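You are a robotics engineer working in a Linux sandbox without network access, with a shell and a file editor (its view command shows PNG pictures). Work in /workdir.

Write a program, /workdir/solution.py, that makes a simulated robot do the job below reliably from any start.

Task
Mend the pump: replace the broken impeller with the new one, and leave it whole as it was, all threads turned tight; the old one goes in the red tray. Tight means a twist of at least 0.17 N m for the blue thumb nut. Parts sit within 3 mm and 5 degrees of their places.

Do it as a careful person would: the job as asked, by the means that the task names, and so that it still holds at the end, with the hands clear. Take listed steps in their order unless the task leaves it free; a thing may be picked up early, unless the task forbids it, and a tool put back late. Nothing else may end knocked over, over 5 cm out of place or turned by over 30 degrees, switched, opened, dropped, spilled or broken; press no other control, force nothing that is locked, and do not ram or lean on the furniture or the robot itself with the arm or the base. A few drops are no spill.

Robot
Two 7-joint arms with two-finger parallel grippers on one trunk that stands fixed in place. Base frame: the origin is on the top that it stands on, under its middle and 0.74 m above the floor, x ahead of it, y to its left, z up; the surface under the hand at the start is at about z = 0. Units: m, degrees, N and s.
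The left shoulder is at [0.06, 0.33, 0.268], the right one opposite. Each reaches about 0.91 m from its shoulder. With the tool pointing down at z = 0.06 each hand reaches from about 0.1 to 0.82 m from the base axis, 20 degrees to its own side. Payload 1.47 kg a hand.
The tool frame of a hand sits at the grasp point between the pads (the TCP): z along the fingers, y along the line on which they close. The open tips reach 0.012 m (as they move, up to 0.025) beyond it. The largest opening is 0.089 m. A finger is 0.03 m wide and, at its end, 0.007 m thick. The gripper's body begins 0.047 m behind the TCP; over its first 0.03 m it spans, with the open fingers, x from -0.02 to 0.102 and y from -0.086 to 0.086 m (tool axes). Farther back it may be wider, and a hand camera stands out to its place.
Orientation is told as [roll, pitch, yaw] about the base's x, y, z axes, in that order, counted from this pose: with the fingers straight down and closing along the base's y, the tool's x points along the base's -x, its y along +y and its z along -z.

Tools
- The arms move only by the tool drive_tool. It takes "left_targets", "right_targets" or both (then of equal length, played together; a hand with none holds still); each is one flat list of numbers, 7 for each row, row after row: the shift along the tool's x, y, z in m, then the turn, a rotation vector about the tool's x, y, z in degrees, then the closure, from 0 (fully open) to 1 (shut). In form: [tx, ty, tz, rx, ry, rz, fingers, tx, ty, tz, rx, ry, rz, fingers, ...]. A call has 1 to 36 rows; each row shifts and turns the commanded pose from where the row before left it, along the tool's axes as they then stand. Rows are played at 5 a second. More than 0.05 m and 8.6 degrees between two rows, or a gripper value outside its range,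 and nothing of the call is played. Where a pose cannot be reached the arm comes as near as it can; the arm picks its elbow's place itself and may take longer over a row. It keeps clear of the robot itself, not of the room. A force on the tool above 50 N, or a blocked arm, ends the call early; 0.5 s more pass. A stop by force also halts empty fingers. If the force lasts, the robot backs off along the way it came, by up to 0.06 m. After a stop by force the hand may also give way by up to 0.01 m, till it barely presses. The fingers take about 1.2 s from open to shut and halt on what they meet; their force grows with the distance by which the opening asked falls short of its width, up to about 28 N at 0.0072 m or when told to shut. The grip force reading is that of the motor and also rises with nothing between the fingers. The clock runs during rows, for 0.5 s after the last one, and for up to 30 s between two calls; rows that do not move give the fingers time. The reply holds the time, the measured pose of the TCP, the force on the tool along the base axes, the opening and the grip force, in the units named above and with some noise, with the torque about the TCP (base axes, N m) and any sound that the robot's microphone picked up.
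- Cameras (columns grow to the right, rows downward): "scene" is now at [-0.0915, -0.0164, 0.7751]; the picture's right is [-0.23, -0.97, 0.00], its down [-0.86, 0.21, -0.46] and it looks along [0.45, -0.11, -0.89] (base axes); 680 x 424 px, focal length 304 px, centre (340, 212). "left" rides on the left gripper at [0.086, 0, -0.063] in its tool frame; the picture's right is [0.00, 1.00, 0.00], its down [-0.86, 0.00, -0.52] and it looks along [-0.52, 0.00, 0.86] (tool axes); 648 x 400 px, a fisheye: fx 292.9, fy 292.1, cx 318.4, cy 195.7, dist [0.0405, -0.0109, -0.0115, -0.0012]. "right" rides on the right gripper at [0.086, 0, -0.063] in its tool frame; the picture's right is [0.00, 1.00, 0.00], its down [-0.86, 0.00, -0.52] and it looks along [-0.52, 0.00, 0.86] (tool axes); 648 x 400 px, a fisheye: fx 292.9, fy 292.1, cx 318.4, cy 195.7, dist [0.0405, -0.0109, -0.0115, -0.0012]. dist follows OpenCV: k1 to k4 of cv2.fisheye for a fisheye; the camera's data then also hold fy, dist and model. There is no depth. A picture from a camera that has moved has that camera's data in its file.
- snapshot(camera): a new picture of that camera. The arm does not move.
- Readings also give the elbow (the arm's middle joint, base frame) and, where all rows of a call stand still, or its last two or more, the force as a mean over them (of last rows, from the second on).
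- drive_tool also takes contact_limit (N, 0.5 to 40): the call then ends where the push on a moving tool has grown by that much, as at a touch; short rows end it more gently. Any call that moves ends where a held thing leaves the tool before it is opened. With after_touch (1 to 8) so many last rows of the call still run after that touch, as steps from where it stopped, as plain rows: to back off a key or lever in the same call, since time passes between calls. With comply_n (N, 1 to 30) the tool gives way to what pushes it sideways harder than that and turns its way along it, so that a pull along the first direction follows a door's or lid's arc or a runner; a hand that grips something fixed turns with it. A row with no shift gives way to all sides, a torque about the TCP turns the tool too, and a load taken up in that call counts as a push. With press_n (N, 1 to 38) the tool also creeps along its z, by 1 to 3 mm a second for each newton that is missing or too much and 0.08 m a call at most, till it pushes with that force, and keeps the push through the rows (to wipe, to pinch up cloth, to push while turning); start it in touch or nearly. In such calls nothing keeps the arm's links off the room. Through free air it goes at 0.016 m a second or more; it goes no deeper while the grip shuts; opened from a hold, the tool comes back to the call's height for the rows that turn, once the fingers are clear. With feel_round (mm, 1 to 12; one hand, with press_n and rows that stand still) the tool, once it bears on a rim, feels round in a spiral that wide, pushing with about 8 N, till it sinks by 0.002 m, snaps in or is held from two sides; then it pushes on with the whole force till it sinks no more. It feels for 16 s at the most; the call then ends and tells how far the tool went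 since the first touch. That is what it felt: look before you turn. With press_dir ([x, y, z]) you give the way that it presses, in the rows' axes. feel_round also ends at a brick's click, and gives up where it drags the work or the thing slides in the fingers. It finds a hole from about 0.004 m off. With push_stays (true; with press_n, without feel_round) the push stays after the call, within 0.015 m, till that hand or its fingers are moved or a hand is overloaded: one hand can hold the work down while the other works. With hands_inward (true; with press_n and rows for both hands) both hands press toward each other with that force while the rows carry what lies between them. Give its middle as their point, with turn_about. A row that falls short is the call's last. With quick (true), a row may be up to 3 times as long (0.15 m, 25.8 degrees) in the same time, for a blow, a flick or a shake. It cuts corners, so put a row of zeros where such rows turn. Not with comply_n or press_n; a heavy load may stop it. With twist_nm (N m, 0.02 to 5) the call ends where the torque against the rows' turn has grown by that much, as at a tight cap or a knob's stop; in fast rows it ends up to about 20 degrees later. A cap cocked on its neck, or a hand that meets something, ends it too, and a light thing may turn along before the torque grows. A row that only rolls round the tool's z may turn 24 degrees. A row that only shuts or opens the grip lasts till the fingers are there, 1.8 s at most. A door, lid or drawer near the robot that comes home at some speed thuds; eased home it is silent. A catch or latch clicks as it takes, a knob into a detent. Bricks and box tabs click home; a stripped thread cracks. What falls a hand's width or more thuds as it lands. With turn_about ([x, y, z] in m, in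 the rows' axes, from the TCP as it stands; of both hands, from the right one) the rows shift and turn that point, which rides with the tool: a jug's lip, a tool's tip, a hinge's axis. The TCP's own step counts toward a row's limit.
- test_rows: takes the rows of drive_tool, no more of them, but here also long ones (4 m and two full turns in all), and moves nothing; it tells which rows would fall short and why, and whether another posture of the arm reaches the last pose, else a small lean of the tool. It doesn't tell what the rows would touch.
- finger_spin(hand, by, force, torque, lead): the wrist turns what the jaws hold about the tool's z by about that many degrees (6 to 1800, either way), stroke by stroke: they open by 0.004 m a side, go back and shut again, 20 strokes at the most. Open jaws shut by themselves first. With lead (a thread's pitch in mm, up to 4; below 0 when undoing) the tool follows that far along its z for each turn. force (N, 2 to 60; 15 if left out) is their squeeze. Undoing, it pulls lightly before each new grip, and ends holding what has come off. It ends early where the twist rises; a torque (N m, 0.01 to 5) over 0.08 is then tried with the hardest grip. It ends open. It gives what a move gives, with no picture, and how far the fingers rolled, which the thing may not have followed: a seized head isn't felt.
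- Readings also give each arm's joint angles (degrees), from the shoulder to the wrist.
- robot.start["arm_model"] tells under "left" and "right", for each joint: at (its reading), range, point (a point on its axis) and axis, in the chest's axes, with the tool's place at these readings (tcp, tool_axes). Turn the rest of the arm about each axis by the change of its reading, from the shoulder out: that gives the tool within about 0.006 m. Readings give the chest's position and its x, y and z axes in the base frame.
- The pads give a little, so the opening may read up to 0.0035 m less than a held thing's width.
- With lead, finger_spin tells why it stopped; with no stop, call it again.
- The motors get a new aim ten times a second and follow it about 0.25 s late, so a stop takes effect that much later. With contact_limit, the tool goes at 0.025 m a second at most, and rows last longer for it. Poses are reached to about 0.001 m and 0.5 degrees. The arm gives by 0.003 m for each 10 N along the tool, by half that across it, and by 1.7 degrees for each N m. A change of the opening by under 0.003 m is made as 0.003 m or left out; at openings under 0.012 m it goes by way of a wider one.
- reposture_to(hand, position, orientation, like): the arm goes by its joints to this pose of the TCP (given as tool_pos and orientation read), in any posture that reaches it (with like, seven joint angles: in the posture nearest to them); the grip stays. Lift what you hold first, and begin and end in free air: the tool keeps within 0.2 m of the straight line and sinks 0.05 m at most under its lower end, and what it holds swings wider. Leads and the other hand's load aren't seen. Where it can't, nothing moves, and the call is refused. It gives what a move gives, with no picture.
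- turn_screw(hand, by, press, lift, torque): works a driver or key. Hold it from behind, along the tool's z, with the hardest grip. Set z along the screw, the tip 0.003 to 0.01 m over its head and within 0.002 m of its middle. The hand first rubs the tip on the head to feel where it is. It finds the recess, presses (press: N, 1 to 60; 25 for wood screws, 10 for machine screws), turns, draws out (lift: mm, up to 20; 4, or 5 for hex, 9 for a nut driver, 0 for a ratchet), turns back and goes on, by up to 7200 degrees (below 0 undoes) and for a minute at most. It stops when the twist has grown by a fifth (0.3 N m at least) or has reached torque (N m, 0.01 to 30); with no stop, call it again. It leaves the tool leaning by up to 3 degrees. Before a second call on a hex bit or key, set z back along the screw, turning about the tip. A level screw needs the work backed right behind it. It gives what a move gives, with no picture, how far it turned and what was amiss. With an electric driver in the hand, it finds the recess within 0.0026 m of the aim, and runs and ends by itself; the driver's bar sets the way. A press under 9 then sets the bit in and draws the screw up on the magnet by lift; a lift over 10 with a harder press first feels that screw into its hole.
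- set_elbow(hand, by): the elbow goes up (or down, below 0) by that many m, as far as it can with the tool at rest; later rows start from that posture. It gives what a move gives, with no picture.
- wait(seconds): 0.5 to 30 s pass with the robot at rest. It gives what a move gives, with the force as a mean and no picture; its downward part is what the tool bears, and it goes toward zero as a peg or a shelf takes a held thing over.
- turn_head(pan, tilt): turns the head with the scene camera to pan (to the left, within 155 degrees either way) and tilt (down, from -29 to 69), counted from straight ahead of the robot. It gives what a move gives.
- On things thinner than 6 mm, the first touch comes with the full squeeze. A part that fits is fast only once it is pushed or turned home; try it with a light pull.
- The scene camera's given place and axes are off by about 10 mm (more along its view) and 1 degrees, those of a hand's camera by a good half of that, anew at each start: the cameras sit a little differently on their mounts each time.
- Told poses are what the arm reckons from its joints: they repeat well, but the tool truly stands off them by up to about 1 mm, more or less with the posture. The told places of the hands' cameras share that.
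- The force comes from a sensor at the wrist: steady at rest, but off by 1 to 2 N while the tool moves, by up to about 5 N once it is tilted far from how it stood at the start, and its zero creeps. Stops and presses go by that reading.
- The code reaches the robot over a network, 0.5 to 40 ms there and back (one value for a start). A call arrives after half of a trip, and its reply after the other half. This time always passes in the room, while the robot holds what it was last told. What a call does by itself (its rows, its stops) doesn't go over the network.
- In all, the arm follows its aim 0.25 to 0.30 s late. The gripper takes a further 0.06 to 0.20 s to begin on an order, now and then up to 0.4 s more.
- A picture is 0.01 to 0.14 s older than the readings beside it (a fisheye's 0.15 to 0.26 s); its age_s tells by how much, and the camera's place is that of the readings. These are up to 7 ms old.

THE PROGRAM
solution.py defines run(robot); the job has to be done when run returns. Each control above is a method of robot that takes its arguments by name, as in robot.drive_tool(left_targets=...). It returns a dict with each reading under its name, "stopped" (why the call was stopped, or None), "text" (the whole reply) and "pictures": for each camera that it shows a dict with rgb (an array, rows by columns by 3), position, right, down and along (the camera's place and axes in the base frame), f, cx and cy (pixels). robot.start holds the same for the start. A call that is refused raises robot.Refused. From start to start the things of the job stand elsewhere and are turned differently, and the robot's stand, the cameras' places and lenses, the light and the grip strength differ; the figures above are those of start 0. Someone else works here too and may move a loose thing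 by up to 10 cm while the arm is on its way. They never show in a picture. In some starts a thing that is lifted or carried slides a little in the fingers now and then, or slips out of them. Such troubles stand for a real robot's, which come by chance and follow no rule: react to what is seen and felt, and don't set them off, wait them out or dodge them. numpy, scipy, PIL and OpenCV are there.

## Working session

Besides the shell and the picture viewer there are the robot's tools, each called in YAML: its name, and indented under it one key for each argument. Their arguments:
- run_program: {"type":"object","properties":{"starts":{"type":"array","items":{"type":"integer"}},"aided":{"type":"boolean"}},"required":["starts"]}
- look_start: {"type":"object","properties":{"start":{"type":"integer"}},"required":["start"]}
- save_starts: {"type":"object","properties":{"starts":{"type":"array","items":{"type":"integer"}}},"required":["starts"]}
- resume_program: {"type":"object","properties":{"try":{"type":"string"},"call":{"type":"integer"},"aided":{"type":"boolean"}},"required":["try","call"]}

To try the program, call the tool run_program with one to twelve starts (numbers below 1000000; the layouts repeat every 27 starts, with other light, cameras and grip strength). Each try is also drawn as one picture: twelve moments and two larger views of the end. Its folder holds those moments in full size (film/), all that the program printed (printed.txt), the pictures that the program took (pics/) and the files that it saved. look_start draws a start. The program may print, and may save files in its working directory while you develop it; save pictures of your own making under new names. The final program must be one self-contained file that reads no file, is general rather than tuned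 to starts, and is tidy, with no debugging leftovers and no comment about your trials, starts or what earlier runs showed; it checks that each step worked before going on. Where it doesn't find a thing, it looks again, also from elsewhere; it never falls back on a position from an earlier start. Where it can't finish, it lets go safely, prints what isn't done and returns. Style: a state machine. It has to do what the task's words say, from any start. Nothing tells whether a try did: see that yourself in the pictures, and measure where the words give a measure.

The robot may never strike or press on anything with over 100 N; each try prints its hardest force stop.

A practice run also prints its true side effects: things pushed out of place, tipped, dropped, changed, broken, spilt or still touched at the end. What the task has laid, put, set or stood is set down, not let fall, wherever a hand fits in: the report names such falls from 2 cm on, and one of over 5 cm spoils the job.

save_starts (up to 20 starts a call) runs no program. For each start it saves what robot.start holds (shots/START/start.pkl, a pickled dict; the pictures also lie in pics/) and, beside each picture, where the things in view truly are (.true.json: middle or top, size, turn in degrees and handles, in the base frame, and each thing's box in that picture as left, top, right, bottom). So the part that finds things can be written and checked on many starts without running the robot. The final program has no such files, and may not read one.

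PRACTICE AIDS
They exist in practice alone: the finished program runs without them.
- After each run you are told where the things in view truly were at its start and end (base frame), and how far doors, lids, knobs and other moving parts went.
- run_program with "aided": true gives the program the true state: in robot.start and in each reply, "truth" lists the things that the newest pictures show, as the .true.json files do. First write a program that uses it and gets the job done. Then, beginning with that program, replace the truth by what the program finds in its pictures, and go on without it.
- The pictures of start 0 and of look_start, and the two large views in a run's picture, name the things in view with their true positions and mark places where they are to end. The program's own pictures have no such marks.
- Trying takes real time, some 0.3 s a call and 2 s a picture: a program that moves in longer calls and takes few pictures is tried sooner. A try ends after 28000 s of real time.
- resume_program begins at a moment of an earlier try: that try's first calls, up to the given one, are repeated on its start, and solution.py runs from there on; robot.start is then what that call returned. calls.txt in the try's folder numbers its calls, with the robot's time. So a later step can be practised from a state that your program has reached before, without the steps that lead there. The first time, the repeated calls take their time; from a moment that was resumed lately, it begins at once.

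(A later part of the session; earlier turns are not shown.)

```bash
cd /workdir; cat src/35_scene.py src/38_bench.py src/20_shapes.py
```

```text
# ---------------------------------------------------------------- the things on the table

CELL, CORNER, CELLS = 0.005, np.array([-0.15, -0.7]), (160, 230)
GRID = CORNER + CELL * (np.moveaxis(np.indices(CELLS), 0, -1) + 0.5)
TALL, TALLEST = 0.15, 0.29
PITCHES = range(-24, 25, 8)
DEPTH = 0.008  # how far the finger tips reach below the centre of a grip
SEAT, HAND, LOOSE, SCRAPPED, ASTRAY = "on its seat", "in the hand", "lying loose", "in the tray", "not in sight"

# The width between the pads, the height on the part's axis, and the degrees between the ways of closing.
Grip = collections.namedtuple("Grip", "width centre step")


def cells(points):
    return tuple(np.clip((np.asarray(points)[..., :2] - CORNER) // CELL, 0, np.array(CELLS) - 1).astype(int).T)


def distances(point):
    return np.linalg.norm(GRID - point[:2], axis=-1)


def widened(heights, margin):
    size = 2 * round(margin / CELL) + 1
    return cv2.dilate(heights, cv2.getStructuringElement(cv2.MORPH_ELLIPSE, (size, size)))


def tops(solids):
    """A map of how high the solids stand."""
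    heights = np.zeros(CELLS)
    for solid in solids:
        points = solid.surface(0.004)
        np.maximum.at(heights, cells(points), points[:, 2])
    return heights


def carve(heights, views):
    """Lowers a map of how high anything can stand: where the table is seen, nothing is in the line of sight."""
    heights = heights.copy()
    for view in views:
        bare = ndimage.binary_erosion(view.mask("table"))
        for z in (0, 0.015, 0.03, 0.05, 0.08, 0.11, 0.14, 0.17, 0.2, 0.23, 0.26):
            doubtful = heights > z
            points = np.insert(GRID[doubtful], 2, z, axis=1)
            if z < view.eye[2] - 0.05:
                heights[doubtful] = np.where(view.sample(bare, points), z, heights[doubtful])
    return np.minimum(heights, ndimage.median_filter(heights, 3))


class Relief:
    """A height map that tells what room the hand has."""

    MARGINS = (0, 0.005, 0.01, 0.015, 0.02, 0.03)

    def __init__(self, heights):
        self.layers = {margin: widened(heights, margin) for margin in self.MARGINS}

    def rise_needed(self, points, margin):
        return float(np.max(self.layers[margin][cells(points)] - points[:, 2]))

    def room(self, points):
        """The widest sideways margin that the points keep; below zero where they touch."""
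        return max([margin for margin in self.MARGINS if self.rise_needed(points, margin) < 0], default=-1)


class Part:
    """A loose thing: what it looks like, how it can be held, and where it was last seen."""

    def __init__(self, name, shape, colour, *, grips=(), rescue=None, trim=(), period=0, tumbles=(), thread=0.0):
        self.name, self.shape, self.colour = name, shape, colour
        self.trim = list(trim)  # pieces of another colour
        self.grips, self.rescue = grips, rescue  # when it stands, the best first; when it has tumbled
        self.period = period  # degrees after which it looks the same again; 0 for a round part
        self.tumbles = tumbles  # tilts other than upright at which it can come to rest
        self.thread = thread  # how far above its seat it can be screwed
        self.points = surface(shape + self.trim)
        self.marks = self.points[::len(self.points) // 30]
        self.height, self.radius = self.points[:, 2].max(), np.linalg.norm(self.points[:, :2], axis=1).max()
        self.middle = np.array([*self.points[:, :2].mean(axis=0), self.height / 2])
        self.pose, self.place, self.seat = None, ASTRAY, None

    @property
    def solids(self):
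        return [] if self.place in (ASTRAY, HAND) else placed(self.shape + self.trim, self.pose)

    @property
    def tumbled(self):
        return tilt(self.pose) > 12

    def sits_at(self, pose):
        askew = wrap(bearing(self.pose[:, 0]) - bearing(pose[:, 0]), self.period) if self.period else 0
        return np.linalg.norm((self.pose - pose)[:3, 3]) < 0.0025 and max(tilt(self.pose), abs(askew)) < 4

    def seen_at(self, pose):
        self.pose, self.place = pose, LOOSE
        if self.seat is not None:
            seat = raised(self.seat, np.clip(pose[2, 3] - self.seat[2, 3], 0, self.thread))
            if self.sits_at(seat):
                self.pose, self.place = seat, SEAT

    def bottom(self, pose):
        return put(pose, self.points)[:, 2].min()

    def resting(self, point, level, yaw=0, tipped=0, roll=0):
        """Its pose where it lies on a level surface, with its middle over the point."""
        pose = frame(point) @ spin(yaw) @ frame(axes=rotation([0, tipped, 0])) @ spin(roll) @ frame(-self.middle)
        return raised(pose, level - self.bottom(pose)) if tipped else at_height(pose, level)

    def rest_poses(self, point, level):
        upright = [(yaw,) for yaw in range(0, self.period or 1, 15)]
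        tipped = itertools.product(range(0, 360, 30), self.tumbles, range(0, self.period or 1, 45))
        return [[self.resting(point, level, *angles) for angles in group] for group in (upright, tipped)]

    def grip_poses(self, grip):
        """Tool poses that close across it, upright or pitched."""
        centre, tools = put(self.pose, grip.centre * UP), []
        lowest = max(centre[2] - DEPTH, self.bottom(self.pose) + 0.001)
        for angle, pitch in itertools.product(range(0, 360, grip.step), PITCHES):
            across = self.pose[:3, :3] @ unit(angle)
            tool = pitched_tool(centre, bearing(across) + 90, pitch)
            uphill = 0.007 * np.clip(4 * tool[2, 0], -1, 1)  # so that the part sits near the pads' lower corner
            corner = put(tool, (uphill - 0.015 * np.sign(tool[2, 0]), 0, finger_reach(grip.width)))
            if abs(across[2]) < 0.14:
                tools.append(tool @ frame((uphill, 0, (lowest - corner[2]) / tool[2, 2])))
        return tools

    def shows_in(self, view, pose, screens):
        return view.sees(put(pose, self.marks), screens).mean() > 0.45

    def likeness(self, pose, views, screens):
        """How well its outline covers patches of its colour, in the pictures that show its place."""
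        overlaps = [view.overlap(placed(self.shape, pose), self.colour, placed(self.trim, pose), screens)
                    for view in views if self.shows_in(view, pose, screens)]
        return sum(overlaps) / max(len(overlaps), 1)

    def shuffle(self, pose, views, leeway, screens, about):
        """Moves it by coarse steps, as long as its outline comes to cover its colour better."""
        best = pose, self.likeness(pose, views, screens)
        steps = [step for step in np.diag(leeway) if step[:3].max() > 0.002 or step[3:].max() > 2]
        for share, step in itertools.product((1, 1, 0.5, 0.5), steps):
            poses = [about @ twist(sign * share * step) @ inverse(about) @ best[0] for sign in (1, -1)]
            best = surest([best, *((pose, self.likeness(pose, views, screens) - 0.005) for pose in poses)])
        return best[0]

    def refine(self, pose, views, leeway, screens, about=None):
        """Fits it to the pictures; gives the pose and how well edges and colour bear that out."""
        about = frame(put(pose, self.middle)) if about is None else about
        fits = [fit(self.shape + self.trim, guess, views, leeway, about, screens)
                for guess in (pose, self.shuffle(pose, views, leeway, screens, about))]
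        return surest([(pose, math.sqrt(support * self.likeness(pose, views, screens))) for pose, support in fits])


def surest(fits):
    return max(fits, key=lambda fitted: fitted[1])


def find_pump(views):
    """Three blue knobs, at the height of the nuts and as far apart as the studs."""
    studs = np.array([stud[:3, 3] for stud in STUDS])
    best, best_score = None, 0.5
    for view in views:
        knobs = [view.on_level(patch.mean(axis=0), PLATE_HEIGHT + BOSS_TOP + 0.01) for patch in view.blobs("blue")]
        for first, second in itertools.permutations(knobs, 2):
            for stud in studs[1:]:
                if abs(np.linalg.norm(second - first) - np.linalg.norm(stud - studs[0])) < 0.012:
                    turn = spin(bearing(second - first) - bearing(stud - studs[0]))
                    pose = at_height(frame(first - put(turn, studs[0])) @ turn, PLATE_HEIGHT)
                    misses = [min(np.linalg.norm((knob - point)[:2]) for knob in knobs) for point in put(pose, studs)]
                    points = put(pose, studs + (BOSS_TOP + 0.01) * UP)
                    echoes = [other.sample(ndimage.binary_dilation(other.mask("blue"), iterations=8), points).mean()
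                              for other in views if other is not view] if sum(misses) < 0.015 else [-9]
                    score = sum(echoes) - sum(misses) * 20
                    if score > best_score:
                        best, best_score = pose, score
    return best


KNURL, INLET = Grip(0.0245, 0.0095, 15), Grip(0.0336, 0.043, 15)
VANE_ENDS, HUB, RIM = Grip(0.042, 0.013, 90), Grip(0.016, 0.0238, 15), Grip(0.042, 0.004, 15)
ON_TABLE = (0, TRAY_FLOOR, BOARD_HEIGHT)  # levels on which a part can come to lie
ON_PUMP = (PLATE_HEIGHT, PLATE_HEIGHT + BOSS_TOP, PLATE_HEIGHT + STUD_TOP)
STANDING, LYING = (0.005, 0.005, 0.0005, 0, 0, 10), (0.005, 0.005, 0.003, 8, 8, 10)  # leeway of a fit
SURE = 0.6


class Bench:
    """All that is known about the table."""

    def __init__(self):
        self.nuts = [Part("nut", KNOB, "blue", grips=[KNURL], rescue=KNURL, trim=COLLAR, tumbles=(46, 90, 180),
                          thread=THREAD) for _ in STUDS]
        self.housing = Part("housing", HOUSING, "pale", grips=[INLET], rescue=INLET._replace(centre=0.052),
                            period=360, tumbles=(90,))
        self.old = Part("old impeller", ROTOR, "brown", grips=[HUB], rescue=RIM, tumbles=(90, 130, 180))
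        self.new = Part("new impeller", ROTOR + VANES, "pale", grips=[VANE_ENDS, HUB], rescue=RIM,
                        period=90, tumbles=(90, 130, 180))
        self.tray = Part("tray", TRAY, "red", period=180)
        self.parts = [*self.nuts, self.housing, self.old, self.new, self.tray]
        self.pump, self.clutter = None, np.full(CELLS, TALLEST)

    def place_pump(self, pose):
        self.pump = self.new.seat = self.old.seat = self.housing.seat = pose
        for nut, stud in zip(self.nuts, STUDS):
            nut.seat = pose @ raised(stud, BOSS_TOP)
        for part in (*self.nuts, self.housing, self.old):
            part.pose, part.place = part.seat, SEAT

    def lying(self, place):
        return [part for part in self.parts if part.place == place]

    def fallen(self):
        """Parts that are still needed, and have tumbled or lie on the pump."""
        return [part for part in self.lying(LOOSE)
                if part not in (self.old, self.tray) and (part.tumbled or part.pose[2, 3] > 0.03)]

    def solids(self, without=None):
        pump = [] if self.pump is None else placed(PLATE + PINS + STAND, self.pump)
        return MAST_FOOT + pump + [solid for part in self.parts if part is not without for solid in part.solids]

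    def screens(self, without=None):
        """All that is known to hide things from the camera."""
        return COLUMNS + self.solids(without)

    def relief(self, without=None):
        """The arm keeps clear of the robot by itself, so only the feet of that count here."""
        own = (np.min([distances(post) for post in POSTS], axis=0) < 0.12) | (GRID[..., 0] < 0)
        unseen = max([part.height for part in self.lying(ASTRAY)], default=0)
        clutter = np.minimum(self.clutter, np.where(own, 0.02, TALLEST))
        overhangs = widened(clutter * (clutter > TALL), 0.025)
        return Relief(np.max([clutter, overhangs, tops(self.solids(without)) + unseen], axis=0))

    def parking(self, part, near):
        """Bare spots on the table that leave room round the part, the nearest first."""
        heights = np.maximum(self.clutter, tops(self.solids()))
        room = np.minimum(CELL * ndimage.distance_transform_edt(heights < 0.005) - part.radius,
                          CELL * ndimage.distance_transform_edt(heights < 0.045) - 0.045)
        awkward = sum(np.maximum(berth - distances(post), 0) for post, berth in zip(POSTS, (0.25, 0.21, 0.26)))
        awkward += np.maximum(0.14 - CELL * ndimage.distance_transform_edt(heights < TALL), 0) / 2
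        cost = np.where(room > 0.012, distances(near) + 3 * awkward + 3 * np.maximum(0.035 - room, 0), np.inf)
        for _ in range(6):
            if np.isfinite(cost).any():
                spot = np.append(GRID[np.unravel_index(cost.argmin(), CELLS)], 0)
                cost[distances(spot) < 0.06] = np.inf
                yield spot

    def account_for(self, solids):
        """What is known by its shape no longer counts as clutter."""
        self.clutter[widened(tops(solids), 0.02) > 0] = 0

    def is_in_tray(self, point):
        return bool(np.all(np.abs(put(inverse(self.tray.pose), point)) < (0.055, 0.04, 0.03)))

    def shows_in_tray(self, part, view):
        return any(self.is_in_tray(point) for point, _ in self.leads(part, part.colour, [view], (TRAY_FLOOR,)))

    def leads(self, part, colour, views, levels):
        """Where patches of the colour and of the part's size would lie on these levels, if something bears it there."""
        known, on_pump = widened(tops(self.solids(part)), 0.005 + part.radius / 2), levels is ON_PUMP
        alike = [solid for other in self.parts if other is not part and other.colour == part.colour
                 for solid in other.solids] + ([] if on_pump else placed(PLATE, self.pump))

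        def ignore(view, pixels):
            points = view.on_level(pixels, levels[0] + part.height / 2)
            off_map = np.linalg.norm(GRID[cells(points)] - points[:, :2], axis=1) > CELL
            walled = self.clutter[cells(points)] > 0.12
            return off_map | walled | np.isfinite(nearest(alike, view.eye, view.rays(pixels)))

        found = [(put(part.seat, part.middle), part.seat[2, 3])] if on_pump and part.seat is not None else []
        for view in views:
            for patch, level in itertools.product(view.blobs(colour, ignore), levels):
                point = view.on_level(patch.mean(axis=0), level + part.height / 2)
                size = math.sqrt(len(patch)) * view.pixel_size(point) / (2 * part.radius)
                fresh = all(np.linalg.norm(point - other) > 0.15 * part.radius for other, _ in found)
                if 0.3 < size < 1.2 and fresh and level <= known[cells(point)] + 0.002:
                    found.append((point, level))
        return found

    def locate(self, part, views):
        """The part's likeliest pose in the pictures, and how well they bear it out."""
        screens, fits, on_plate = self.screens(part), [(None, 0.0)], copy.copy(part)
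        on_plate.colour = part.colour.replace("pale", "bright")  # the plate is a dull grey itself
        for model, levels, leeway in ((part, ON_TABLE, STANDING), (on_plate, ON_PUMP, LYING)):
            ranked = []
            for point, level in self.leads(part, model.colour, views, levels):
                pose = part.resting(point, level)
                nearby = sorted((view for view in views if part.shows_in(view, pose, screens)),
                                key=lambda view: view.pixel_size(point))[:3]
                ranked.append((model.likeness(pose, nearby, screens), point, level, nearby))
            for likeness, point, level, nearby in sorted(ranked, key=lambda lead: -lead[0])[:3]:
                if likeness < 0.25 or surest(fits)[1] > 0.72:
                    break
                for guesses, play, tries in zip(part.rest_poses(point, level), (leeway, LYING), (6, 3)):
                    guesses.sort(key=lambda pose: -model.likeness(pose, nearby, screens))
                    for pose, score in (model.refine(guess, nearby, play, screens) for guess in guesses[:tries]):
                        sunk = max(level - part.bottom(pose) - 0.002, 0)
                        fits.append((pose, score - 0.07 * (tilt(pose) > 12) - 30 * sunk))
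        return surest(fits)

# ---------------------------------------------------------------- the shapes of things
# Every part has its origin in the middle of its underside. The pump's is on its axis, in
# the top of the plate, with x toward the stud that lies opposite the outlet.

BOARD_HEIGHT, PLATE_HEIGHT = 0.012, 0.074
BOSS_TOP, STUD_TOP, SHAFT_TOP = 0.0314, 0.0436, 0.020
THREAD, PITCH = 0.0064, 0.001
TRAY_FLOOR = 0.004

STUDS = [spin(angle) @ frame((0.053, 0, 0)) for angle in (0, 125, -125)]
PLATE = [tube(0.0658, (-0.003, 0))]
PINS = [tube(0.003, (0, STUD_TOP), pose=stud) for stud in STUDS] + [tube(0.003, (0, SHAFT_TOP))]
STAND = [box((-0.075, 0.075), (-0.06, 0.06), (-0.074, -0.062)), box((-0.1, 0.1), (-0.012, 0.012), (-0.074, -0.068)),
         box((-0.04, 0.04), (-0.04, 0.04), (-0.062, -0.003))]

MAST_FOOT = [box((-0.12, 0.072), (-0.03, 0.03), (0, 0.1))]
COLUMNS = [tube(0.045, (0, 0.27), pose=frame(post)) for post in (SHOULDER, LEFT_SHOULDER)]

OUTLET = frame((0, 0, 0.0151), rotation([0, -90, 0]))
HOUSING = [tube(0.0325, (0, 0.0315)), tube(0.0168, (0.0315, 0.0584), bore=0.0132),
           tube(0.0106, (0.026, 0.066), 0.0078, OUTLET), tube(0.0118, (0.06, 0.063), pose=OUTLET),
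           *(tube(0.008, (0, BOSS_TOP), 0.00345, stud) for stud in STUDS),
           *(box((-0.024, -0.006), (-0.0023, 0.0023), (0, 0.0291), stud) for stud in STUDS)]
KNOB = [tube(0.01215, (0.0053, 0.0142)), tube(0.0032, (0.0149, 0.015))]
COLLAR = [tube(0.007, (0, 0.0045), bore=0.003)]
ROTOR = [tube(0.0211, (0.001, 0.003)), tube(0.0081, (0.003, 0.023), bore=0.0032)]
VANES = [box((0.007, 0.0211), (-0.0012, 0.0012), (0.003, 0.0148), spin(angle)) for angle in (0, 90, 180, 270)]
TRAY = [box((-0.063, 0.063), (-0.048, 0.048), (0, TRAY_FLOOR)),
        *(box((-0.0635, 0.0635), (side * 0.0475, side * 0.049), (0, 0.025)) for side in (-1, 1)),
        *(box((side * 0.062, side * 0.0635), (-0.049, 0.049), (0, 0.025)) for side in (-1, 1))]


def finger_reach(gap):
    """How far the finger tips stand out beyond the TCP."""
    return float(np.interp(gap, (0, 0.018, 0.036, 0.053, 0.071, 0.089),
                           (0.0248, 0.0259, 0.0254, 0.0229, 0.0192, 0.0128)))


def fingers(gap):
    """The fingers and their links, in the tool's frame."""
    tip, solids = finger_reach(gap), [box((-0.025, 0.025), (-0.06, 0.06), (-0.08, -0.045))]
    for side in (-1, 1):
        pad = side * gap / 2
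        solids += [box((-0.015, 0.015), (pad, pad + side * 0.008), (tip - 0.045, tip)),
                   box((-0.015, 0.015), (pad + side * 0.004, pad + side * 0.014), (tip - 0.06, tip - 0.02)),
                   box((-0.018, 0.018), (pad + side * 0.005, pad + side * 0.045), (-0.06, tip - 0.042))]
    return solids


WRIST = [box((0.02, 0.105), (-0.022, 0.022), (-0.10, -0.052)), tube(0.047, (-0.17, -0.08)), tube(0.075, (-0.28, -0.17))]


@functools.cache
def hand_points(opening):
    return surface(fingers(opening) + WRIST, 0.01)
```

```bash
cd /workdir; cat src/10_geometry.py src/30_vision.py src/90_debug.py; cat tmp/lg.sh tmp/sm.sh tmp/lk.py tmp/t7.py
```

```text
import collections
import contextlib
import copy
import enum
import functools
import itertools
import math

import cv2
import numpy as np
from scipy import ndimage
from scipy.spatial.transform import Rotation

# ---------------------------------------------------------------- geometry

UP = np.array([0.0, 0.0, 1.0])
FINGERS_DOWN = np.diag([1.0, -1.0, -1.0])
POSTS = SHOULDER, MAST, LEFT_SHOULDER = np.array([(0.06, -0.33, 0), (0, 0, 0), (0.06, 0.33, 0)])


def wrap(angle, period=360.0):
    return (angle + period / 2) % period - period / 2


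def unit(angle):
    return np.array([math.cos(math.radians(angle)), math.sin(math.radians(angle)), 0.0])


def bearing(vector):
    return math.degrees(math.atan2(vector[1], vector[0]))


def rotation(vector):
    return Rotation.from_rotvec(np.array(vector, float), degrees=True).as_matrix()


def rotation_vector(matrix):
    return Rotation.from_matrix(matrix[:3, :3]).as_rotvec(degrees=True)


def frame(origin=(0, 0, 0), axes=None):
    pose = np.eye(4)
    pose[:3, 3] = origin
    if axes is not None:
        pose[:3, :3] = axes
    return pose


def spin(angle):
    return frame(axes=rotation([0, 0, angle]))


def inverse(pose):
    return np.linalg.inv(pose)


def put(pose, points):
    return np.asarray(points, float) @ pose[:3, :3].T + pose[:3, 3]


def raised(pose, by):
    return frame(by * UP) @ pose


def at_height(pose, z):
    return raised(pose, z - pose[2, 3])


def apart(first, second):
    """Distance between two poses as seen from above."""
    return float(np.linalg.norm(first[:2, 3] - second[:2, 3]))


def tilt(pose):
    return math.degrees(math.acos(np.clip(pose[2, 2], -1, 1)))


def tool_pose(point, heading, lean=(0, 0, 0)):
    """Fingers down and the camera toward `heading`, then leant by a rotation vector."""
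    return frame(point, rotation(lean) @ rotation([0, 0, heading]) @ FINGERS_DOWN)


def pitched_tool(point, heading, pitch):
    """Leant about the line on which the fingers close; a positive pitch lowers the camera."""
    return tool_pose(point, heading, pitch * unit(heading + 90))


def lean_of(tool):
    axis = np.cross(-UP, tool[:3, 2])
    return axis / max(np.linalg.norm(axis), 1e-9) * (180 - tilt(tool))


def heading_of(tool):
    return bearing(rotation(-lean_of(tool)) @ tool[:3, 0])


class Solid:
    """A box, or a tube about its own z."""

    def __init__(self, pose, half, is_round=False, bore=0.0):
        self.pose, self.half = pose, np.array(half, float)
        self.is_round, self.bore = is_round, bore

    def local(self, points):
        return (points - self.pose[:3, 3]) @ self.pose[:3, :3]

    def depth(self, eye, rays):
        """How far along each ray from the eye the solid is met; infinite where it is missed."""
        start, rays = self.local(eye), rays @ self.pose[:3, :3] + 1e-12
        half = np.maximum(self.half - 0.0003, 1e-5)
        ends = np.stack([(-half - start) / rays, (half - start) / rays])
        enter, leave = ends.min(axis=0).max(axis=1), ends.max(axis=0).min(axis=1)
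        if self.is_round:
            a, b = np.sum(rays[:, :2] ** 2, axis=1), rays[:, :2] @ start[:2]
            root = np.sqrt(np.maximum(b * b - a * (start[:2] @ start[:2] - half[0] ** 2), 0))
            enter, leave = np.maximum(enter, (-b - root) / a), np.minimum(leave, (-b + root) / a)
        return np.where(np.maximum(enter, 0) < leave, enter, np.inf)

    def surface(self, step):
        """Points all over the outside."""
        spans = [np.linspace(-1, 1, math.ceil(2 * half / step) + 1) for half in self.half]
        points = np.stack(np.meshgrid(*spans), axis=-1).reshape(-1, 3)
        points = points[np.abs(points).max(axis=1) == 1]
        if self.is_round:
            points[:, :2] /= np.maximum(np.linalg.norm(points[:, :2], axis=1, keepdims=True), 1)
        return put(self.pose, points * self.half)

    def edges(self, eye, step):
        """Points on the rims and outlines, with the direction of the edge at each."""
        points, tangents = [], []

        def line(middle, axis):
            count = max(1, round(2 * self.half[axis] / step))
            along = np.eye(3)[axis]
            points.append(middle + np.outer((2 * np.arange(count) + 1) / count - 1, along * self.half[axis]))
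            tangents.append(np.tile(along, (count, 1)))

        if self.is_round:
            for radius in filter(None, (self.half[0], self.bore)):
                angles = np.linspace(0, 2 * np.pi, max(12, round(2 * np.pi * radius / step)), endpoint=False)
                ring = np.stack([np.cos(angles), np.sin(angles), 0 * angles], axis=1)
                for end in (-1, 1):
                    points.append(ring * radius + end * self.half[2] * UP)
                    tangents.append(np.cross(UP, ring))
            seen_from = self.local(eye)
            reach = np.hypot(*seen_from[:2])
            if reach > self.half[0]:
                aside = math.degrees(math.acos(self.half[0] / reach))
                for side in (-1, 1):
                    line(self.half[0] * unit(bearing(seen_from) + side * aside), 2)
        else:
            for axis in range(3):
                for signs in ((-1, -1), (-1, 1), (1, -1), (1, 1)):
                    line(self.half * np.insert(signs, axis, 0), axis)
        return put(self.pose, np.vstack(points)), np.vstack(tangents) @ self.pose[:3, :3].T


def box(x, y, z, pose=np.eye(4)):
    spans = np.array([x, y, z], float)
    return Solid(pose @ frame(spans.mean(axis=1)), np.ptp(spans, axis=1) / 2)


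def tube(radius, z, bore=0.0, pose=np.eye(4)):
    return Solid(pose @ frame(np.mean(z) * UP), (radius, radius, np.ptp(z) / 2), True, bore)


def placed(solids, pose):
    return [Solid(pose @ solid.pose, solid.half, solid.is_round, solid.bore) for solid in solids]


def nearest(solids, eye, rays):
    """How far along each ray the first of the solids is met."""
    depth = np.full(len(rays), np.inf)
    if solids and len(rays):
        middles = np.array([solid.pose[:3, 3] for solid in solids]) - eye
        along = np.maximum(middles @ (rays / np.linalg.norm(rays, axis=1, keepdims=True)).T, 0).max(axis=1)
        for solid, passing in zip(solids, np.sum(middles ** 2, axis=1) - along ** 2):
            if passing < solid.half @ solid.half:
                depth = np.minimum(depth, solid.depth(eye, rays))
    return depth


def surface(solids, step=0.005):
    return np.vstack([solid.surface(step) for solid in solids])


# ---------------------------------------------------------------- pictures

def chroma(rgb):
    """Greenness and warmth, which hardly change with the brightness."""
    red, green, blue = np.moveaxis(np.log(rgb + 6), -1, 0)
    return np.stack([green - (red + blue) / 2, (red - blue) / 2], axis=-1)


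class Camera:
    """What all pictures of the hand camera share: its lens, its mounting and the table's colour."""

    def __init__(self, picture, tool):
        axes = np.array([picture[key] for key in ("right", "down", "along")]).T
        self.mount = inverse(tool) @ frame(picture["position"], Rotation.from_matrix(axes).as_matrix())
        self.focal = np.array([picture["f"], picture["fy"]])
        self.centre = np.array([picture["cx"], picture["cy"]])
        self.lens = [*picture["dist"][::-1], 1.0]
        self.table = np.zeros(2)

    def learn_table(self, views):
        """Colours are told apart by how they differ from the table's, which cancels the light's cast."""
        points = np.mgrid[0.05:0.4:0.01, -0.45:0.2:0.01, 0:1].reshape(3, -1).T
        tones = np.vstack([view.sample(view.chroma, points[view.sees(points)]) for view in views])
        self.table = np.median(tones[tones[:, 0] > np.percentile(tones[:, 0], 30)], axis=0)


class View:
    """A picture of the hand camera and the pose of the tool that it was taken from."""

    def __init__(self, camera, picture, tool, gap):
        self.camera, self.tool, self.fingers = camera, tool, placed(fingers(gap), tool)
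        self.rgb = cv2.GaussianBlur(np.asarray(picture["rgb"], np.float32), (0, 0), 0.7)
        self.chroma = chroma(cv2.GaussianBlur(self.rgb, (0, 0), 0.9))
        self.masks = {}

    @property
    def pose(self):
        return self.tool @ self.camera.mount

    @property
    def eye(self):
        return self.pose[:3, 3]

    def project(self, points):
        q = put(inverse(self.pose), points)
        aside = np.linalg.norm(q[..., :2], axis=-1, keepdims=True) + 1e-12
        angle = np.minimum(np.arctan2(aside, q[..., 2:]), 1.4)
        bent = angle * np.polyval(self.camera.lens, angle ** 2)
        return self.camera.centre + self.camera.focal * q[..., :2] / aside * bent

    def rays(self, pixels):
        flat = (np.asarray(pixels, float) - self.camera.centre) / self.camera.focal
        angle = bent = np.linalg.norm(flat, axis=-1, keepdims=True) + 1e-12
        for _ in range(5):
            angle = bent / np.polyval(self.camera.lens, angle ** 2)
        return np.concatenate([flat / bent * np.sin(angle), np.cos(angle)], axis=-1) @ self.pose[:3, :3].T

    def on_level(self, pixels, z):
        rays = self.rays(pixels)
        return self.eye + rays * (z - self.eye[2]) / np.minimum(rays[..., 2:], -0.05)

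    def pixel_size(self, point):
        return float(np.linalg.norm(point - self.eye) / self.camera.focal[0])

    def inside(self, pixels):
        in_frame = np.all((pixels > 3) & (pixels < np.array(self.rgb.shape[1::-1]) - 4), axis=-1)
        return in_frame & (np.linalg.norm((pixels - self.camera.centre) / self.camera.focal, axis=-1) < 1.06)

    def sees(self, points, screens=()):
        hidden = nearest([*screens, *self.fingers], self.eye, points - self.eye) < 1
        return self.inside(self.project(points)) & ~hidden

    def sample(self, image, points):
        pixels = self.project(points)
        columns, rows = (np.round(pixels) * self.inside(pixels)[..., None]).astype(int).T
        return image[rows, columns]

    def mask(self, colour):
        if not self.masks:
            green, warm = np.moveaxis(self.chroma - self.camera.table, -1, 0)
            light = self.rgb.mean(axis=2)
            table = (green > -0.045) & (green < 0.07) & (np.abs(warm) < 0.07) & (light > 45)
            usual = np.median(light[table]) if table.any() else 120
            grey = (green < -0.055) & (green > -0.2) & (np.abs(warm) < 0.11)
            tests = {"table": table, "blue": (warm < -0.12) & (green < -0.05), "red": (green < -0.27) & (warm > 0.12),
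                     "brown": (green > -0.22) & (warm > 0.15), "pale": grey & (light > 0.4 * usual),
                     "bright": ndimage.binary_closing(grey & (light > 0.88 * usual), iterations=5)}
            lit = self.inside(np.indices(light.shape[::-1]).T)
            for name, test in tests.items():
                self.masks[name] = cv2.morphologyEx((test & lit).astype(np.uint8), cv2.MORPH_OPEN, np.ones((3, 3))) > 0
        return self.masks[colour]

    def is_bare(self, spot, radius, screens):
        """Whether the table shows all round the spot, as far as that can be seen."""
        points = np.array([spot + share * radius * unit(angle) for share in (0.3, 0.6, 1) for angle in range(0, 360, 15)])
        return np.sum(~self.sample(self.mask("table"), points[self.sees(points, screens)])) < 0.25 * len(points)

    def blobs(self, colour, ignore=None):
        """The patches of a colour, as arrays of pixels; `ignore` tells which pixels to leave out."""
        mask = self.mask(colour).copy()
        if ignore and mask.any():
            mask[mask] = ~ignore(self, np.argwhere(mask)[:, ::-1])
            mask = ndimage.binary_opening(mask, np.ones((4, 4)))
        labels, _ = ndimage.label(mask)
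        patches = [np.argwhere(labels[window] == label)[:, ::-1] + (window[1].start, window[0].start)
                   for label, window in enumerate(ndimage.find_objects(labels), 1)]
        return [patch for patch in patches if len(patch) >= 20]

    def overlap(self, solids, colour, trim=(), screens=()):
        """How well the solids' outline and the patch of their colour cover each other (0 to 1)."""
        outline = self.project(surface(solids, 0.02))
        low, high = outline.min(axis=0), outline.max(axis=0)
        spans = np.linspace(low - 0.2 * (high - low), high + 0.2 * (high - low), 32).T
        pixels = np.stack(np.meshgrid(*spans), axis=-1).reshape(-1, 2)
        pixels = pixels[self.inside(pixels)]
        own, trimmed, other = (nearest(group, self.eye, self.rays(pixels))
                               for group in (solids, trim, [*screens, *self.fingers]))
        open_to_view = np.isinf(other) | (own < other)
        expected = (own < trimmed) & open_to_view
        coloured = self.mask(colour)[tuple(np.round(pixels).astype(int).T[::-1])] & open_to_view
        return np.sum(expected & coloured) / max(np.sum(expected | coloured), 120)

    def slopes(self, points):
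        """Pixels moved per metre along each axis."""
        return (self.project(points[:, None] + 1e-5 * np.eye(3)) - self.project(points)[:, None]) / 1e-5

    def match_edges(self, solids, screens, span):
        """Looks across each visible edge of the solids for one in the picture, up to `span` pixels away.

        Gives the points on the edges, how a move of each shows across its edge, the offsets
        found in pixels, and how clear each edge is (0 to 1).
        """
        step = 3 * self.pixel_size(solids[0].pose[:3, 3])
        points, tangents = map(np.vstack, zip(*(solid.edges(self.eye, step) for solid in solids)))
        seen = self.sees(points, [*solids, *screens])
        points, tangents = points[seen], tangents[seen]
        if len(points) == 0:
            return points, points, np.zeros(0), np.zeros(0)
        slopes = self.slopes(points)
        along = np.einsum("nk,nki->ni", tangents, slopes)
        along /= np.linalg.norm(along, axis=1, keepdims=True) + 1e-9
        across = along[:, ::-1] * (1, -1)
        offsets = np.arange(-span - 1, span + 1.1, 0.5)
        grid = self.project(points)[:, None] + offsets[:, None] * across[:, None]
        profile = sum(cv2.remap(self.rgb, (grid + side * along[:, None]).astype(np.float32), None, cv2.INTER_CUBIC)
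                      for side in (-1.2, 0, 1.2)) / 3
        rise = np.linalg.norm(profile[:, 2:] - profile[:, :-2], axis=2)
        before, middle, after, offsets = rise[:, :-2], rise[:, 1:-1], rise[:, 2:], offsets[2:-2]
        merit = np.sqrt(middle) * (middle >= before) * (middle > after) * np.exp(-(offsets / span) ** 2)
        best = np.arange(len(points)), merit.argmax(axis=1)
        bend = np.minimum(before[best] - 2 * middle[best] + after[best], -1e-6)
        found = offsets[best[1]] + 0.25 * np.clip((before[best] - after[best]) / bend, -1, 1)
        clear = (merit[best] > 0) * np.clip((middle[best] - 2) / 6, 0, 1)
        return points, np.einsum("nki,ni->nk", slopes, across), found, clear

    def match_knobs(self, solids, screens, span):
        """The same for the middles of knobs and of the blue patches nearest to them."""
        points = np.array([solid.pose[:3, 3] for solid in solids])
        middles = np.array([patch.mean(axis=0) for patch in self.blobs("blue")] + [(-999, -999)])
        offsets = middles - self.project(points)[:, None]
        offsets = offsets[np.arange(len(points)), np.linalg.norm(offsets, axis=2).argmin(axis=1)]
        clear = self.sees(points, screens) * (np.linalg.norm(offsets, axis=1) < span) * span ** 2 / 8
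        return points.repeat(2, 0), self.slopes(points).swapaxes(1, 2).reshape(-1, 3), offsets.ravel(), clear.repeat(2)


def twist(values):
    return frame(values[:3], rotation(values[3:]))


def twist_slopes(about, points, slopes):
    """Pixels per metre of shift and per degree of turn in the frame `about`."""
    slopes = slopes @ about[:3, :3]
    return np.hstack([slopes, np.radians(np.cross(put(inverse(about), points), slopes))])


def fit(shape, pose, views, leeway, about=None, screens=(), spans=(6, 4, 3, 2, 2),
        mount_leeway=(0,) * 6, match=View.match_edges):
    """Moves a shape until it lies on what the pictures show.

    `leeway` is how far it may be expected to shift and turn in the frame `about` (its own by
    default); with `mount_leeway` the camera's mounting is corrected along with it.
    Gives the pose and the share of the shape's edges that were found.
    """
    about = pose if about is None else about
    scale, camera = np.array([*leeway, *mount_leeway], float), views[0].camera
    moved, hits = np.zeros(12), []
    for span in spans:
        normal, pull, hits = np.eye(12), -moved, []
        for view in views:
            points, slopes, offsets, clear = match(view, placed(shape, pose), screens, span)
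            rows = np.hstack([twist_slopes(about, points, slopes), -twist_slopes(view.pose, points, slopes)]) * scale
            weights = clear / (1 + (offsets / (0.3 * span)) ** 2) / (0.5 * span) ** 2
            normal, pull = normal + rows.T @ (rows * weights[:, None]), pull + rows.T @ (weights * offsets)
            hits.extend(clear * (np.abs(offsets) < 1))
        step = np.linalg.solve(normal, pull)
        moved += step
        pose = about @ twist((step * scale)[:6]) @ inverse(about) @ pose
        camera.mount = camera.mount @ twist((step * scale)[6:])
    return pose, sum(hits) / max(len(hits), 20)



# ================= DEV ONLY
import pickle, re, time, traceback, os
np.set_printoptions(precision=2, suppress=True, linewidth=250)
_log = open('log.txt', 'w'); _pics = []; _S = dict(t=0, truth={}, n=0, n0=0)
def L(*a):
    print(f"{_S['t']:6.1f}", *a, file=_log, flush=True)
def _mm(p): return np.round(np.asarray(p)[:3, 3] * 1000, 1).tolist() if np.ndim(p) == 2 else np.round(np.asarray(p) * 1000, 1).tolist()
def _P(p): return 'none' if p is None else f"{_mm(p)} yaw{bearing(p[:, 0]):.1f} tilt{tilt(p):.1f}"
def _T(p): return f"{_mm(p)} w{wrist_angle(p):.0f} lean{np.round(lean_of(p)[:2], 1).tolist()}"
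class Spy:
    def __init__(s, r): s.r = r; s.start = r.start; s.Refused = r.Refused; s.n = _S['n0']
    def __getattr__(s, name):
        def call(**k):
            s.n += 1
            rep = getattr(s.r, name)(**k)
            _S['t'] = rep.get('time', _S['t']) or _S['t']; _S['n'] = s.n
            if name == 'snapshot':
                _S['pic'] = rep['pictures'].get('right'); _S['truth'] = rep.get('truth')
            elif name == 'test_rows':
                if 'every row is in reach' not in rep['text']: L('   test_rows', rep['text'][:110].replace('\n', ' '))
            elif name != 'wait':
                o = {a: b for a, b in k.items() if 'targets' not in a and a not in ('position', 'orientation', 'like')}
                L(f"   #{s.n} {name[:5]}", len(k.get('right_targets', [])) // 7, o or '', _mm(rep['right_tool_pos']), rep['right_orientation'], 'F', rep['right_force'], 'Tz', rep['right_ft_torque'][2], 'gap', rep['right_finger_gap'], 'J', [round(rep['right_joint angles'][i]) for i in (2, 4, 6)], (rep['stopped'] or '')[:150], [l for l in rep['text'].split('\n') if 'sound' in l.lower()] or '')
                extra = [l for l in rep['text'].split('\n') if l.strip() and not re.match(r'(time|left_|right_|chest |head pan|truth|right joints|left joints|stops so far)', l)]
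                if extra and not rep['stopped'] and name != 'set_elbow': L('      TEXT', ' | '.join(extra)[:400])
            return rep
        return call
def _wrap(cls, name, show):
    f = getattr(cls, name)
    def g(self, *a, **k):
        try: r = f(self, *a, **k)
        except Trouble as e:
            if cls is Job: L(f'!! {name}:', str(e)[:110])
            raise
        t = show(self, a, r)
        if t is not None: L(name, t)
        return r
    setattr(cls, name, g)
def _truth(part, pose):
    t = _S['truth']
    if not t or pose is None: return ''
    t = t['things'] if isinstance(t, dict) else t
    key = {'nut': 'blue thumb nut', 'housing': 'pump housing', 'old impeller': 'broken impeller', 'new impeller': 'new impeller', 'tray': 'red tray'}[part.name]
    c = [o for o in t if o['name'] == key and 'centre' in o]
    if not c: return 'truth none'
    mid = put(pose, (-0.003 if key == 'pump housing' else 0, 0, part.height / 2))
    o = min(c, key=lambda o: np.linalg.norm(mid - o['centre']))
    return f"err{_mm(mid - o['centre'])} tt{o['tilt']} ty{o['yaw']:.0f}"
def _look(s, a, v):
    _pics.append(dict(pic=_S['pic'], tool=v.tool, gap=s.hand.gap, truth=_S['truth'], t=_S['t'], n=_S['n'], mount=s.camera.mount.copy(), table=s.camera.table, hold=s.hold if s.load else None, load=s.load and s.load.name,
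                      pump=s.bench.pump, parts=[(p.pose, p.place) for p in s.bench.parts], clutter=s.bench.clutter.astype(np.float16)))
    return f'{len(_pics) - 1} {_T(v.tool)}'
_refine = Part.refine
def _ref(s, *a, **k):
    r = _S['fit'] = _refine(s, *a, **k); return r
Part.refine = _ref
_wrap(Mechanic, 'look', _look)
_wrap(Mechanic, 'choose', lambda s, a, r: 'none' if r is None else _T(r))
_wrap(Mechanic, 'measure_pump', lambda s, a, r: _P(r[0]))
_wrap(Mechanic, 'measure_hold', lambda s, a, r: f"{s.load.name} {_S['fit'][1]:.2f} {_mm(s.hold)} tilt{tilt(s.hand.pose @ s.hold):.1f} yaw{bearing(s.hold[:, 0]):.1f} {_truth(s.load, s.hand.pose @ s.hold)}")
_wrap(Mechanic, 'recognise', lambda s, a, r: f"{a[0].name} n{len(a[1])} {_S['fit'][1]:.2f} {_P(_S['fit'][0])} {_truth(a[0], _S['fit'][0])}")
_wrap(Bench, 'locate', lambda s, a, r: f"{a[0].name} n{len(a[1])} {r[1]:.2f} {_P(r[0])} {_truth(a[0], r[0])}")
_wrap(View, 'is_bare', lambda s, a, r: None if r else 'NO')
_wrap(Mechanic, 'take', lambda s, a, r: f"{a[0].name} {_mm(s.hold)}")
_wrap(Mechanic, 'release', lambda s, a, r: a[0])
_wrap(Mechanic, 'insert', lambda s, a, r: 'ok')
_wrap(Spanner, 'tighten', lambda s, a, r: f'twist {r:.2f}')
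_wrap(Spanner, 'run_down', lambda s, a, r: f'{r} height {s.height * 1000:.1f} sweep {s.low} {s.high}')
_states = []
def _plain(o): return {k: v for k, v in vars(o).items() if isinstance(v, (np.ndarray, float, int, str, bool, type(None)))}
def _trans(s, a, r):
    m = s.mechanic
    _states.append(pickle.dumps(dict(t=_S['t'], state=r.name, cam=_plain(m.camera), bench=_plain(s.bench), parts=[_plain(p) for p in s.bench.parts], hand=_plain(s.hand), n=_S['n'], tight=[s.bench.nuts.index(n) for n in s.tight])))
    return f"-> {r.name} call {_S['n']}"
_wrap(Job, 'next_state', _trans)
for _st in State: _wrap(Job, _st.name.lower(), lambda s, a, r: None)
def _restore(robot):
    best = None
    for f in open('/workdir/resume.txt').read().split():
        for b in pickle.load(open(f'/workdir/runs/{f}/states.pkl', 'rb')):
            d = pickle.loads(b); miss = abs(d['t'] - robot.start['time']) + 100 * np.linalg.norm(d['hand']['aim'][:3, 3] - robot.start['right_tool_pos'])
            if best is None or miss < best[0]: best = (miss, d)
    d = best[1]; print('resumed', d['state'], round(best[0], 2)); _S['n0'] = d['n'] + 1
    robot.start['pictures'] = robot.snapshot(camera='right')['pictures']
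    job = Job(Spy(robot)); m = job.mechanic
    for o, v in [(m.camera, d['cam']), (job.bench, d['bench']), (job.hand, d['hand'])]: vars(o).update(v)
    for p, v in zip(job.bench.parts, d['parts']): vars(p).update({k: v[k] for k in ('pose', 'place', 'seat')})
    job.tight = {job.bench.nuts[i] for i in d['tight']}
    return job, State[d['state']]
def run(robot):
    try:
        job, state = _restore(robot) if robot.start['time'] > 1 else (Job(Spy(robot)), State.READY_ARMS)
        globals().get('_experiment', lambda job, state: job.run(state))(job, state)
    except Exception:
        L(traceback.format_exc()); print('EXC at', _S['t'], traceback.format_exc()[-110:])
    print('end', _S['t'])
    pickle.dump(_pics, open('log.pkl', 'wb')); pickle.dump(_states, open('states.pkl', 'wb'))
#!/bin/sh
# lg.sh run t0 t1 [grep pattern]
grep -v "TEXT right joints\|^  *File\|~~~\|\^^^" /workdir/runs/$1/log.txt | awk -v a=$2 -v b=$3 '$1+0>=a && $1+0<=b' | grep -E "${4:-.}" | sed -E "s/stopped in row ([0-9]*) \(right hand\): the (force on the tool changed by as much|twist|torque)?(.{0,30}).*/STOP\1 \3/; s/\{'contact_limit': /{c/; s/'twist_nm': /t/; s/ drive / d/; s/, /,/g; s/ +/ /g" | cut -c1-170
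#!/bin/sh
# sm.sh NNN : short summary of all runs with that number
for d in /workdir/runs/$1_start*; do
  echo "== $(basename $d) $(tail -2 $d/printed.txt | tr '\n' ' ' | cut -c1-150)"
  grep -E '!!|Traceback' $d/log.txt | sed -E 's/stopped in row [0-9]+ \(right hand\): //; s/; the comm.*//' | cut -c1-110
  echo "   $(grep -E 'tighten twist|run_down (True|False)' $d/log.txt | sed -E 's/^ *[0-9.]+ //; s/tighten twist/T/; s/run_down True height/h/; s/ sweep -144 144//' | tr '\n' ' ')"
done
# lk.py RUN scale cols k1 k2 ... : sheet of the program's looks -> tmp/o.png
import sys,pickle,cv2,numpy as np
sys.path.insert(0,'/workdir/tmp')
from dev import sheet
log=pickle.load(open(f'/workdir/runs/{sys.argv[1]}/log.pkl','rb')); s=float(sys.argv[2]); ims=[]
for k in sys.argv[4:]:
    crop=None
    if '@' in k: k,c=k.split('@'); crop=[int(v) for v in c.split(',')]
    im=np.ascontiguousarray(np.asarray(log[int(k)]['pic']['rgb'])[...,::-1]).astype(np.uint8)
    if crop: im=im[crop[1]:crop[3],crop[0]:crop[2]]
    im=cv2.resize(im,None,fx=s,fy=s,interpolation=cv2.INTER_CUBIC if s>1 else cv2.INTER_AREA)
    cv2.putText(im,k,(3,14),0,0.5,(0,255,255),1); ims.append(im)
sheet(ims,int(sys.argv[3]),'/workdir/tmp/o.png')
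import sys,time; sys.path.insert(0,'tmp')
from dev import *
G=load(*ALL[:5]); globals().update({k:G[k] for k in ('tilt','bearing','put','STANDING','ASTRAY','SEAT','LOOSE','HAND','SCRAPPED')})
M={'seat':SEAT,'hand':HAND,'table':LOOSE,'tray':SCRAPPED,'astray':ASTRAY}
def W(run,k):
    b,V,log=world(run,k,G)
    for p in b.parts: p.place=M.get(p.place,p.place)
    return b,V,log
def show(r): return 'none' if r[0] is None else f"{np.round(r[0][:3,3]*1000,1)} yaw {bearing(r[0][:,0]):.1f} tilt {tilt(r[0]):.1f} score {r[1]:.2f}"
if __name__=='__main__':
    b,V,log=W('020_start10',16); h=b.housing
    t=time.time(); r=h.refine(h.pose,[V[16]],STANDING,b.solids(h)); print(show(r),time.time()-t)
    h.place=ASTRAY
    for ks in ([16],[17,18],[17,18,19],[17,18,19,20]):
        t=time.time(); print(ks,show(b.locate(h,[V[k] for k in ks])),time.time()-t)
    for run in ('020_start3','020_start10'):
        b,V,log=W(run,12); o=b.old; o.place=LOOSE
        print('old',show(o.refine(o.pose,[V[12]],STANDING,b.solids(o))), [ (np.round(p,3),l) for p,l in b.leads(o,[V[12]],G['ON_TABLE'])])
    for run in ('020_start3','020_start10','020_start1','020_start21'):
        b,V,log=W(run,10); b.clutter=G['carve'](b.clutter,[V[k] for k in range(11)]); b.new.place=b.tray.place=ASTRAY
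        for p in b.parts[:5]: p.place=SEAT; p.pose=p.seat
        b.account_for(b.solids())
        for p in (b.new,b.tray):
            t=time.time(); print(run,p.name,show(b.locate(p,[V[k] for k in range(11)])),round(time.time()-t,1))
```

```bash
cd /workdir; tmp/sm.sh 031; cat runs/031_start126/printed.txt | head -30; tmp/lg.sh 031_start126 0 2000 '\->|!!' | head -50
```

```text
== 031_start112 The pump is mended. end 900.0 
 427.8 !! fit_housing: the housing is not where it was seen
   h 0.4 h 0.4 h 0.4 T 0.26 T 0.30 T 0.34 
== 031_start114 The pump is mended. end 864.5 
   h 0.4 h 0.4 h 0.4 T 0.27 T 0.29 T 0.28 
== 031_start123 The pump is mended. end 925.6 
 497.7 !! place_nut: the arm falls short of its aim
   h 0.4 h 0.4 h 0.4 T 0.26 T 0.27 T 0.33 
== 031_start124 The pump is mended. end 857.7 
   h 0.2 h 0.4 h 0.4 T 0.31 T 0.27 T 0.34 
== 031_start125 The pump is mended. end 832.8 
   h 0.4 h 0.2 h 0.4 T 0.34 T 0.31 T 0.28 
== 031_start126 Not done: nut lying loose, not on its seat; nut lying loose, not on its seat; nut lying loose, not on its seat; housing lying loose, not on its seat; 
 359.0 !! remove_housing: the housing finds no footing
 365.8 !! recover: the housing finds no footing
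 372.4 !! recover: the housing finds no footing
 379.4 !! recover: the housing finds no footing
 386.1 !! recover: the housing finds no footing
 393.0 !! recover: the housing finds no footing
 399.9 !! recover: the housing finds no footing
 407.1 !! recover: the housing finds no footing
 413.9 !! recover: the housing finds no footing
 421.1 !! recover: the housing finds no footing
 428.1 !! recover: the housing finds no footing
 435.3 !! recover: the housing finds no footing
 442.4 !! recover: the housing finds no footing
   
== 031_start127 The pump is mended. end 959.0 
  46.0 !! set_right: there is no room to take hold of the new impeller
  89.4 !! set_right: there is no room to take hold of the new impeller
 104.8 !! set_right: there is no room to take hold of the new impeller
 522.6 !! place_nut: the nut is not where it was seen
   h 0.4 h 0.4 h 0.4 T 0.31 T 0.29 T 0.26 
== 031_start128 The pump is mended. end 898.8 
 400.5 !! fit_new: the new impeller is not where it was seen
   h 0.4 h 0.4 h 0.4 T 0.28 T 0.32 T 0.28 
== 031_start130 The pump is mended. end 825.0 
   h 0.4 h 0.4 h 0.4 T 0.29 T 0.31 T 0.28 
== 031_start131 The pump is mended. end 835.3 
   h 0.4 h 0.4 h 0.4 T 0.27 T 0.26 T 0.33 
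== 031_start132 Not done: nut in the hand, not on its seat; nut lying loose, not on its seat; nut not tightened; nut not tightened; nut not tightened. end 969.0 
 235.4 !! remove_nut: the held thing left the tool
 432.9 !! fit_housing: the housing is not where it was seen
 686.8 !! place_nut: the nut is not where it was seen
 741.3 !! set_right: the arm falls short of its aim
 768.1 !! set_right: there is no room to take hold of the nut
 820.2 !! set_right: the arm falls short of its aim
 877.6 !! set_right: the arm was blocked (forearm on something outside)
 931.0 !! set_right: the arm was blocked
 935.5 !! recover: the arm was blocked
 941.1 !! recover: the arm falls short of its aim
 948.3 !! recover: the arm was blocked
 961.6 !! recover: the arm falls short of its aim
 964.4 !! recover: the arm falls short of its aim
   h 0.4 
== 031_start133 The pump is mended. end 812.2 
   h 0.4 h 0.4 h 0.4 T 0.26 T 0.29 T 0.31 
While taking the housing off: the housing finds no footing
While recovering: the housing finds no footing
While recovering: the housing finds no footing
While recovering: the housing finds no footing
While recovering: the housing finds no footing
While recovering: the housing finds no footing
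While recovering: the housing finds no footing
While recovering: the housing finds no footing
While recovering: the housing finds no footing
While recovering: the housing finds no footing
While recovering: the housing finds no footing
While recovering: the housing finds no footing
While recovering: the housing finds no footing
Not done: nut lying loose, not on its seat; nut lying loose, not on its seat; nut lying loose, not on its seat; housing lying loose, not on its seat; old impeller on its seat, not in the tray; new impeller lying loose, not on its seat; nut not tightened; nut not tightened; nut not tightened.
end 455.1
 7.2 next_state -> SURVEY call 4
 44.4 next_state -> REMOVE_NUT call 44
 155.5 next_state -> REMOVE_NUT call 82
 244.9 next_state -> REMOVE_NUT call 121
 340.1 next_state -> REMOVE_HOUSING call 160
 359.0 !! remove_housing: the housing finds no footing
 365.8 !! recover: the housing finds no footing
 372.4 !! recover: the housing finds no footing
 379.4 !! recover: the housing finds no footing
 386.1 !! recover: the housing finds no footing
 393.0 !! recover: the housing finds no footing
 399.9 !! recover: the housing finds no footing
 407.1 !! recover: the housing finds no footing
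 413.9 !! recover: the housing finds no footing
 421.1 !! recover: the housing finds no footing
 428.1 !! recover: the housing finds no footing
 435.3 !! recover: the housing finds no footing
 442.4 !! recover: the housing finds no footing
```

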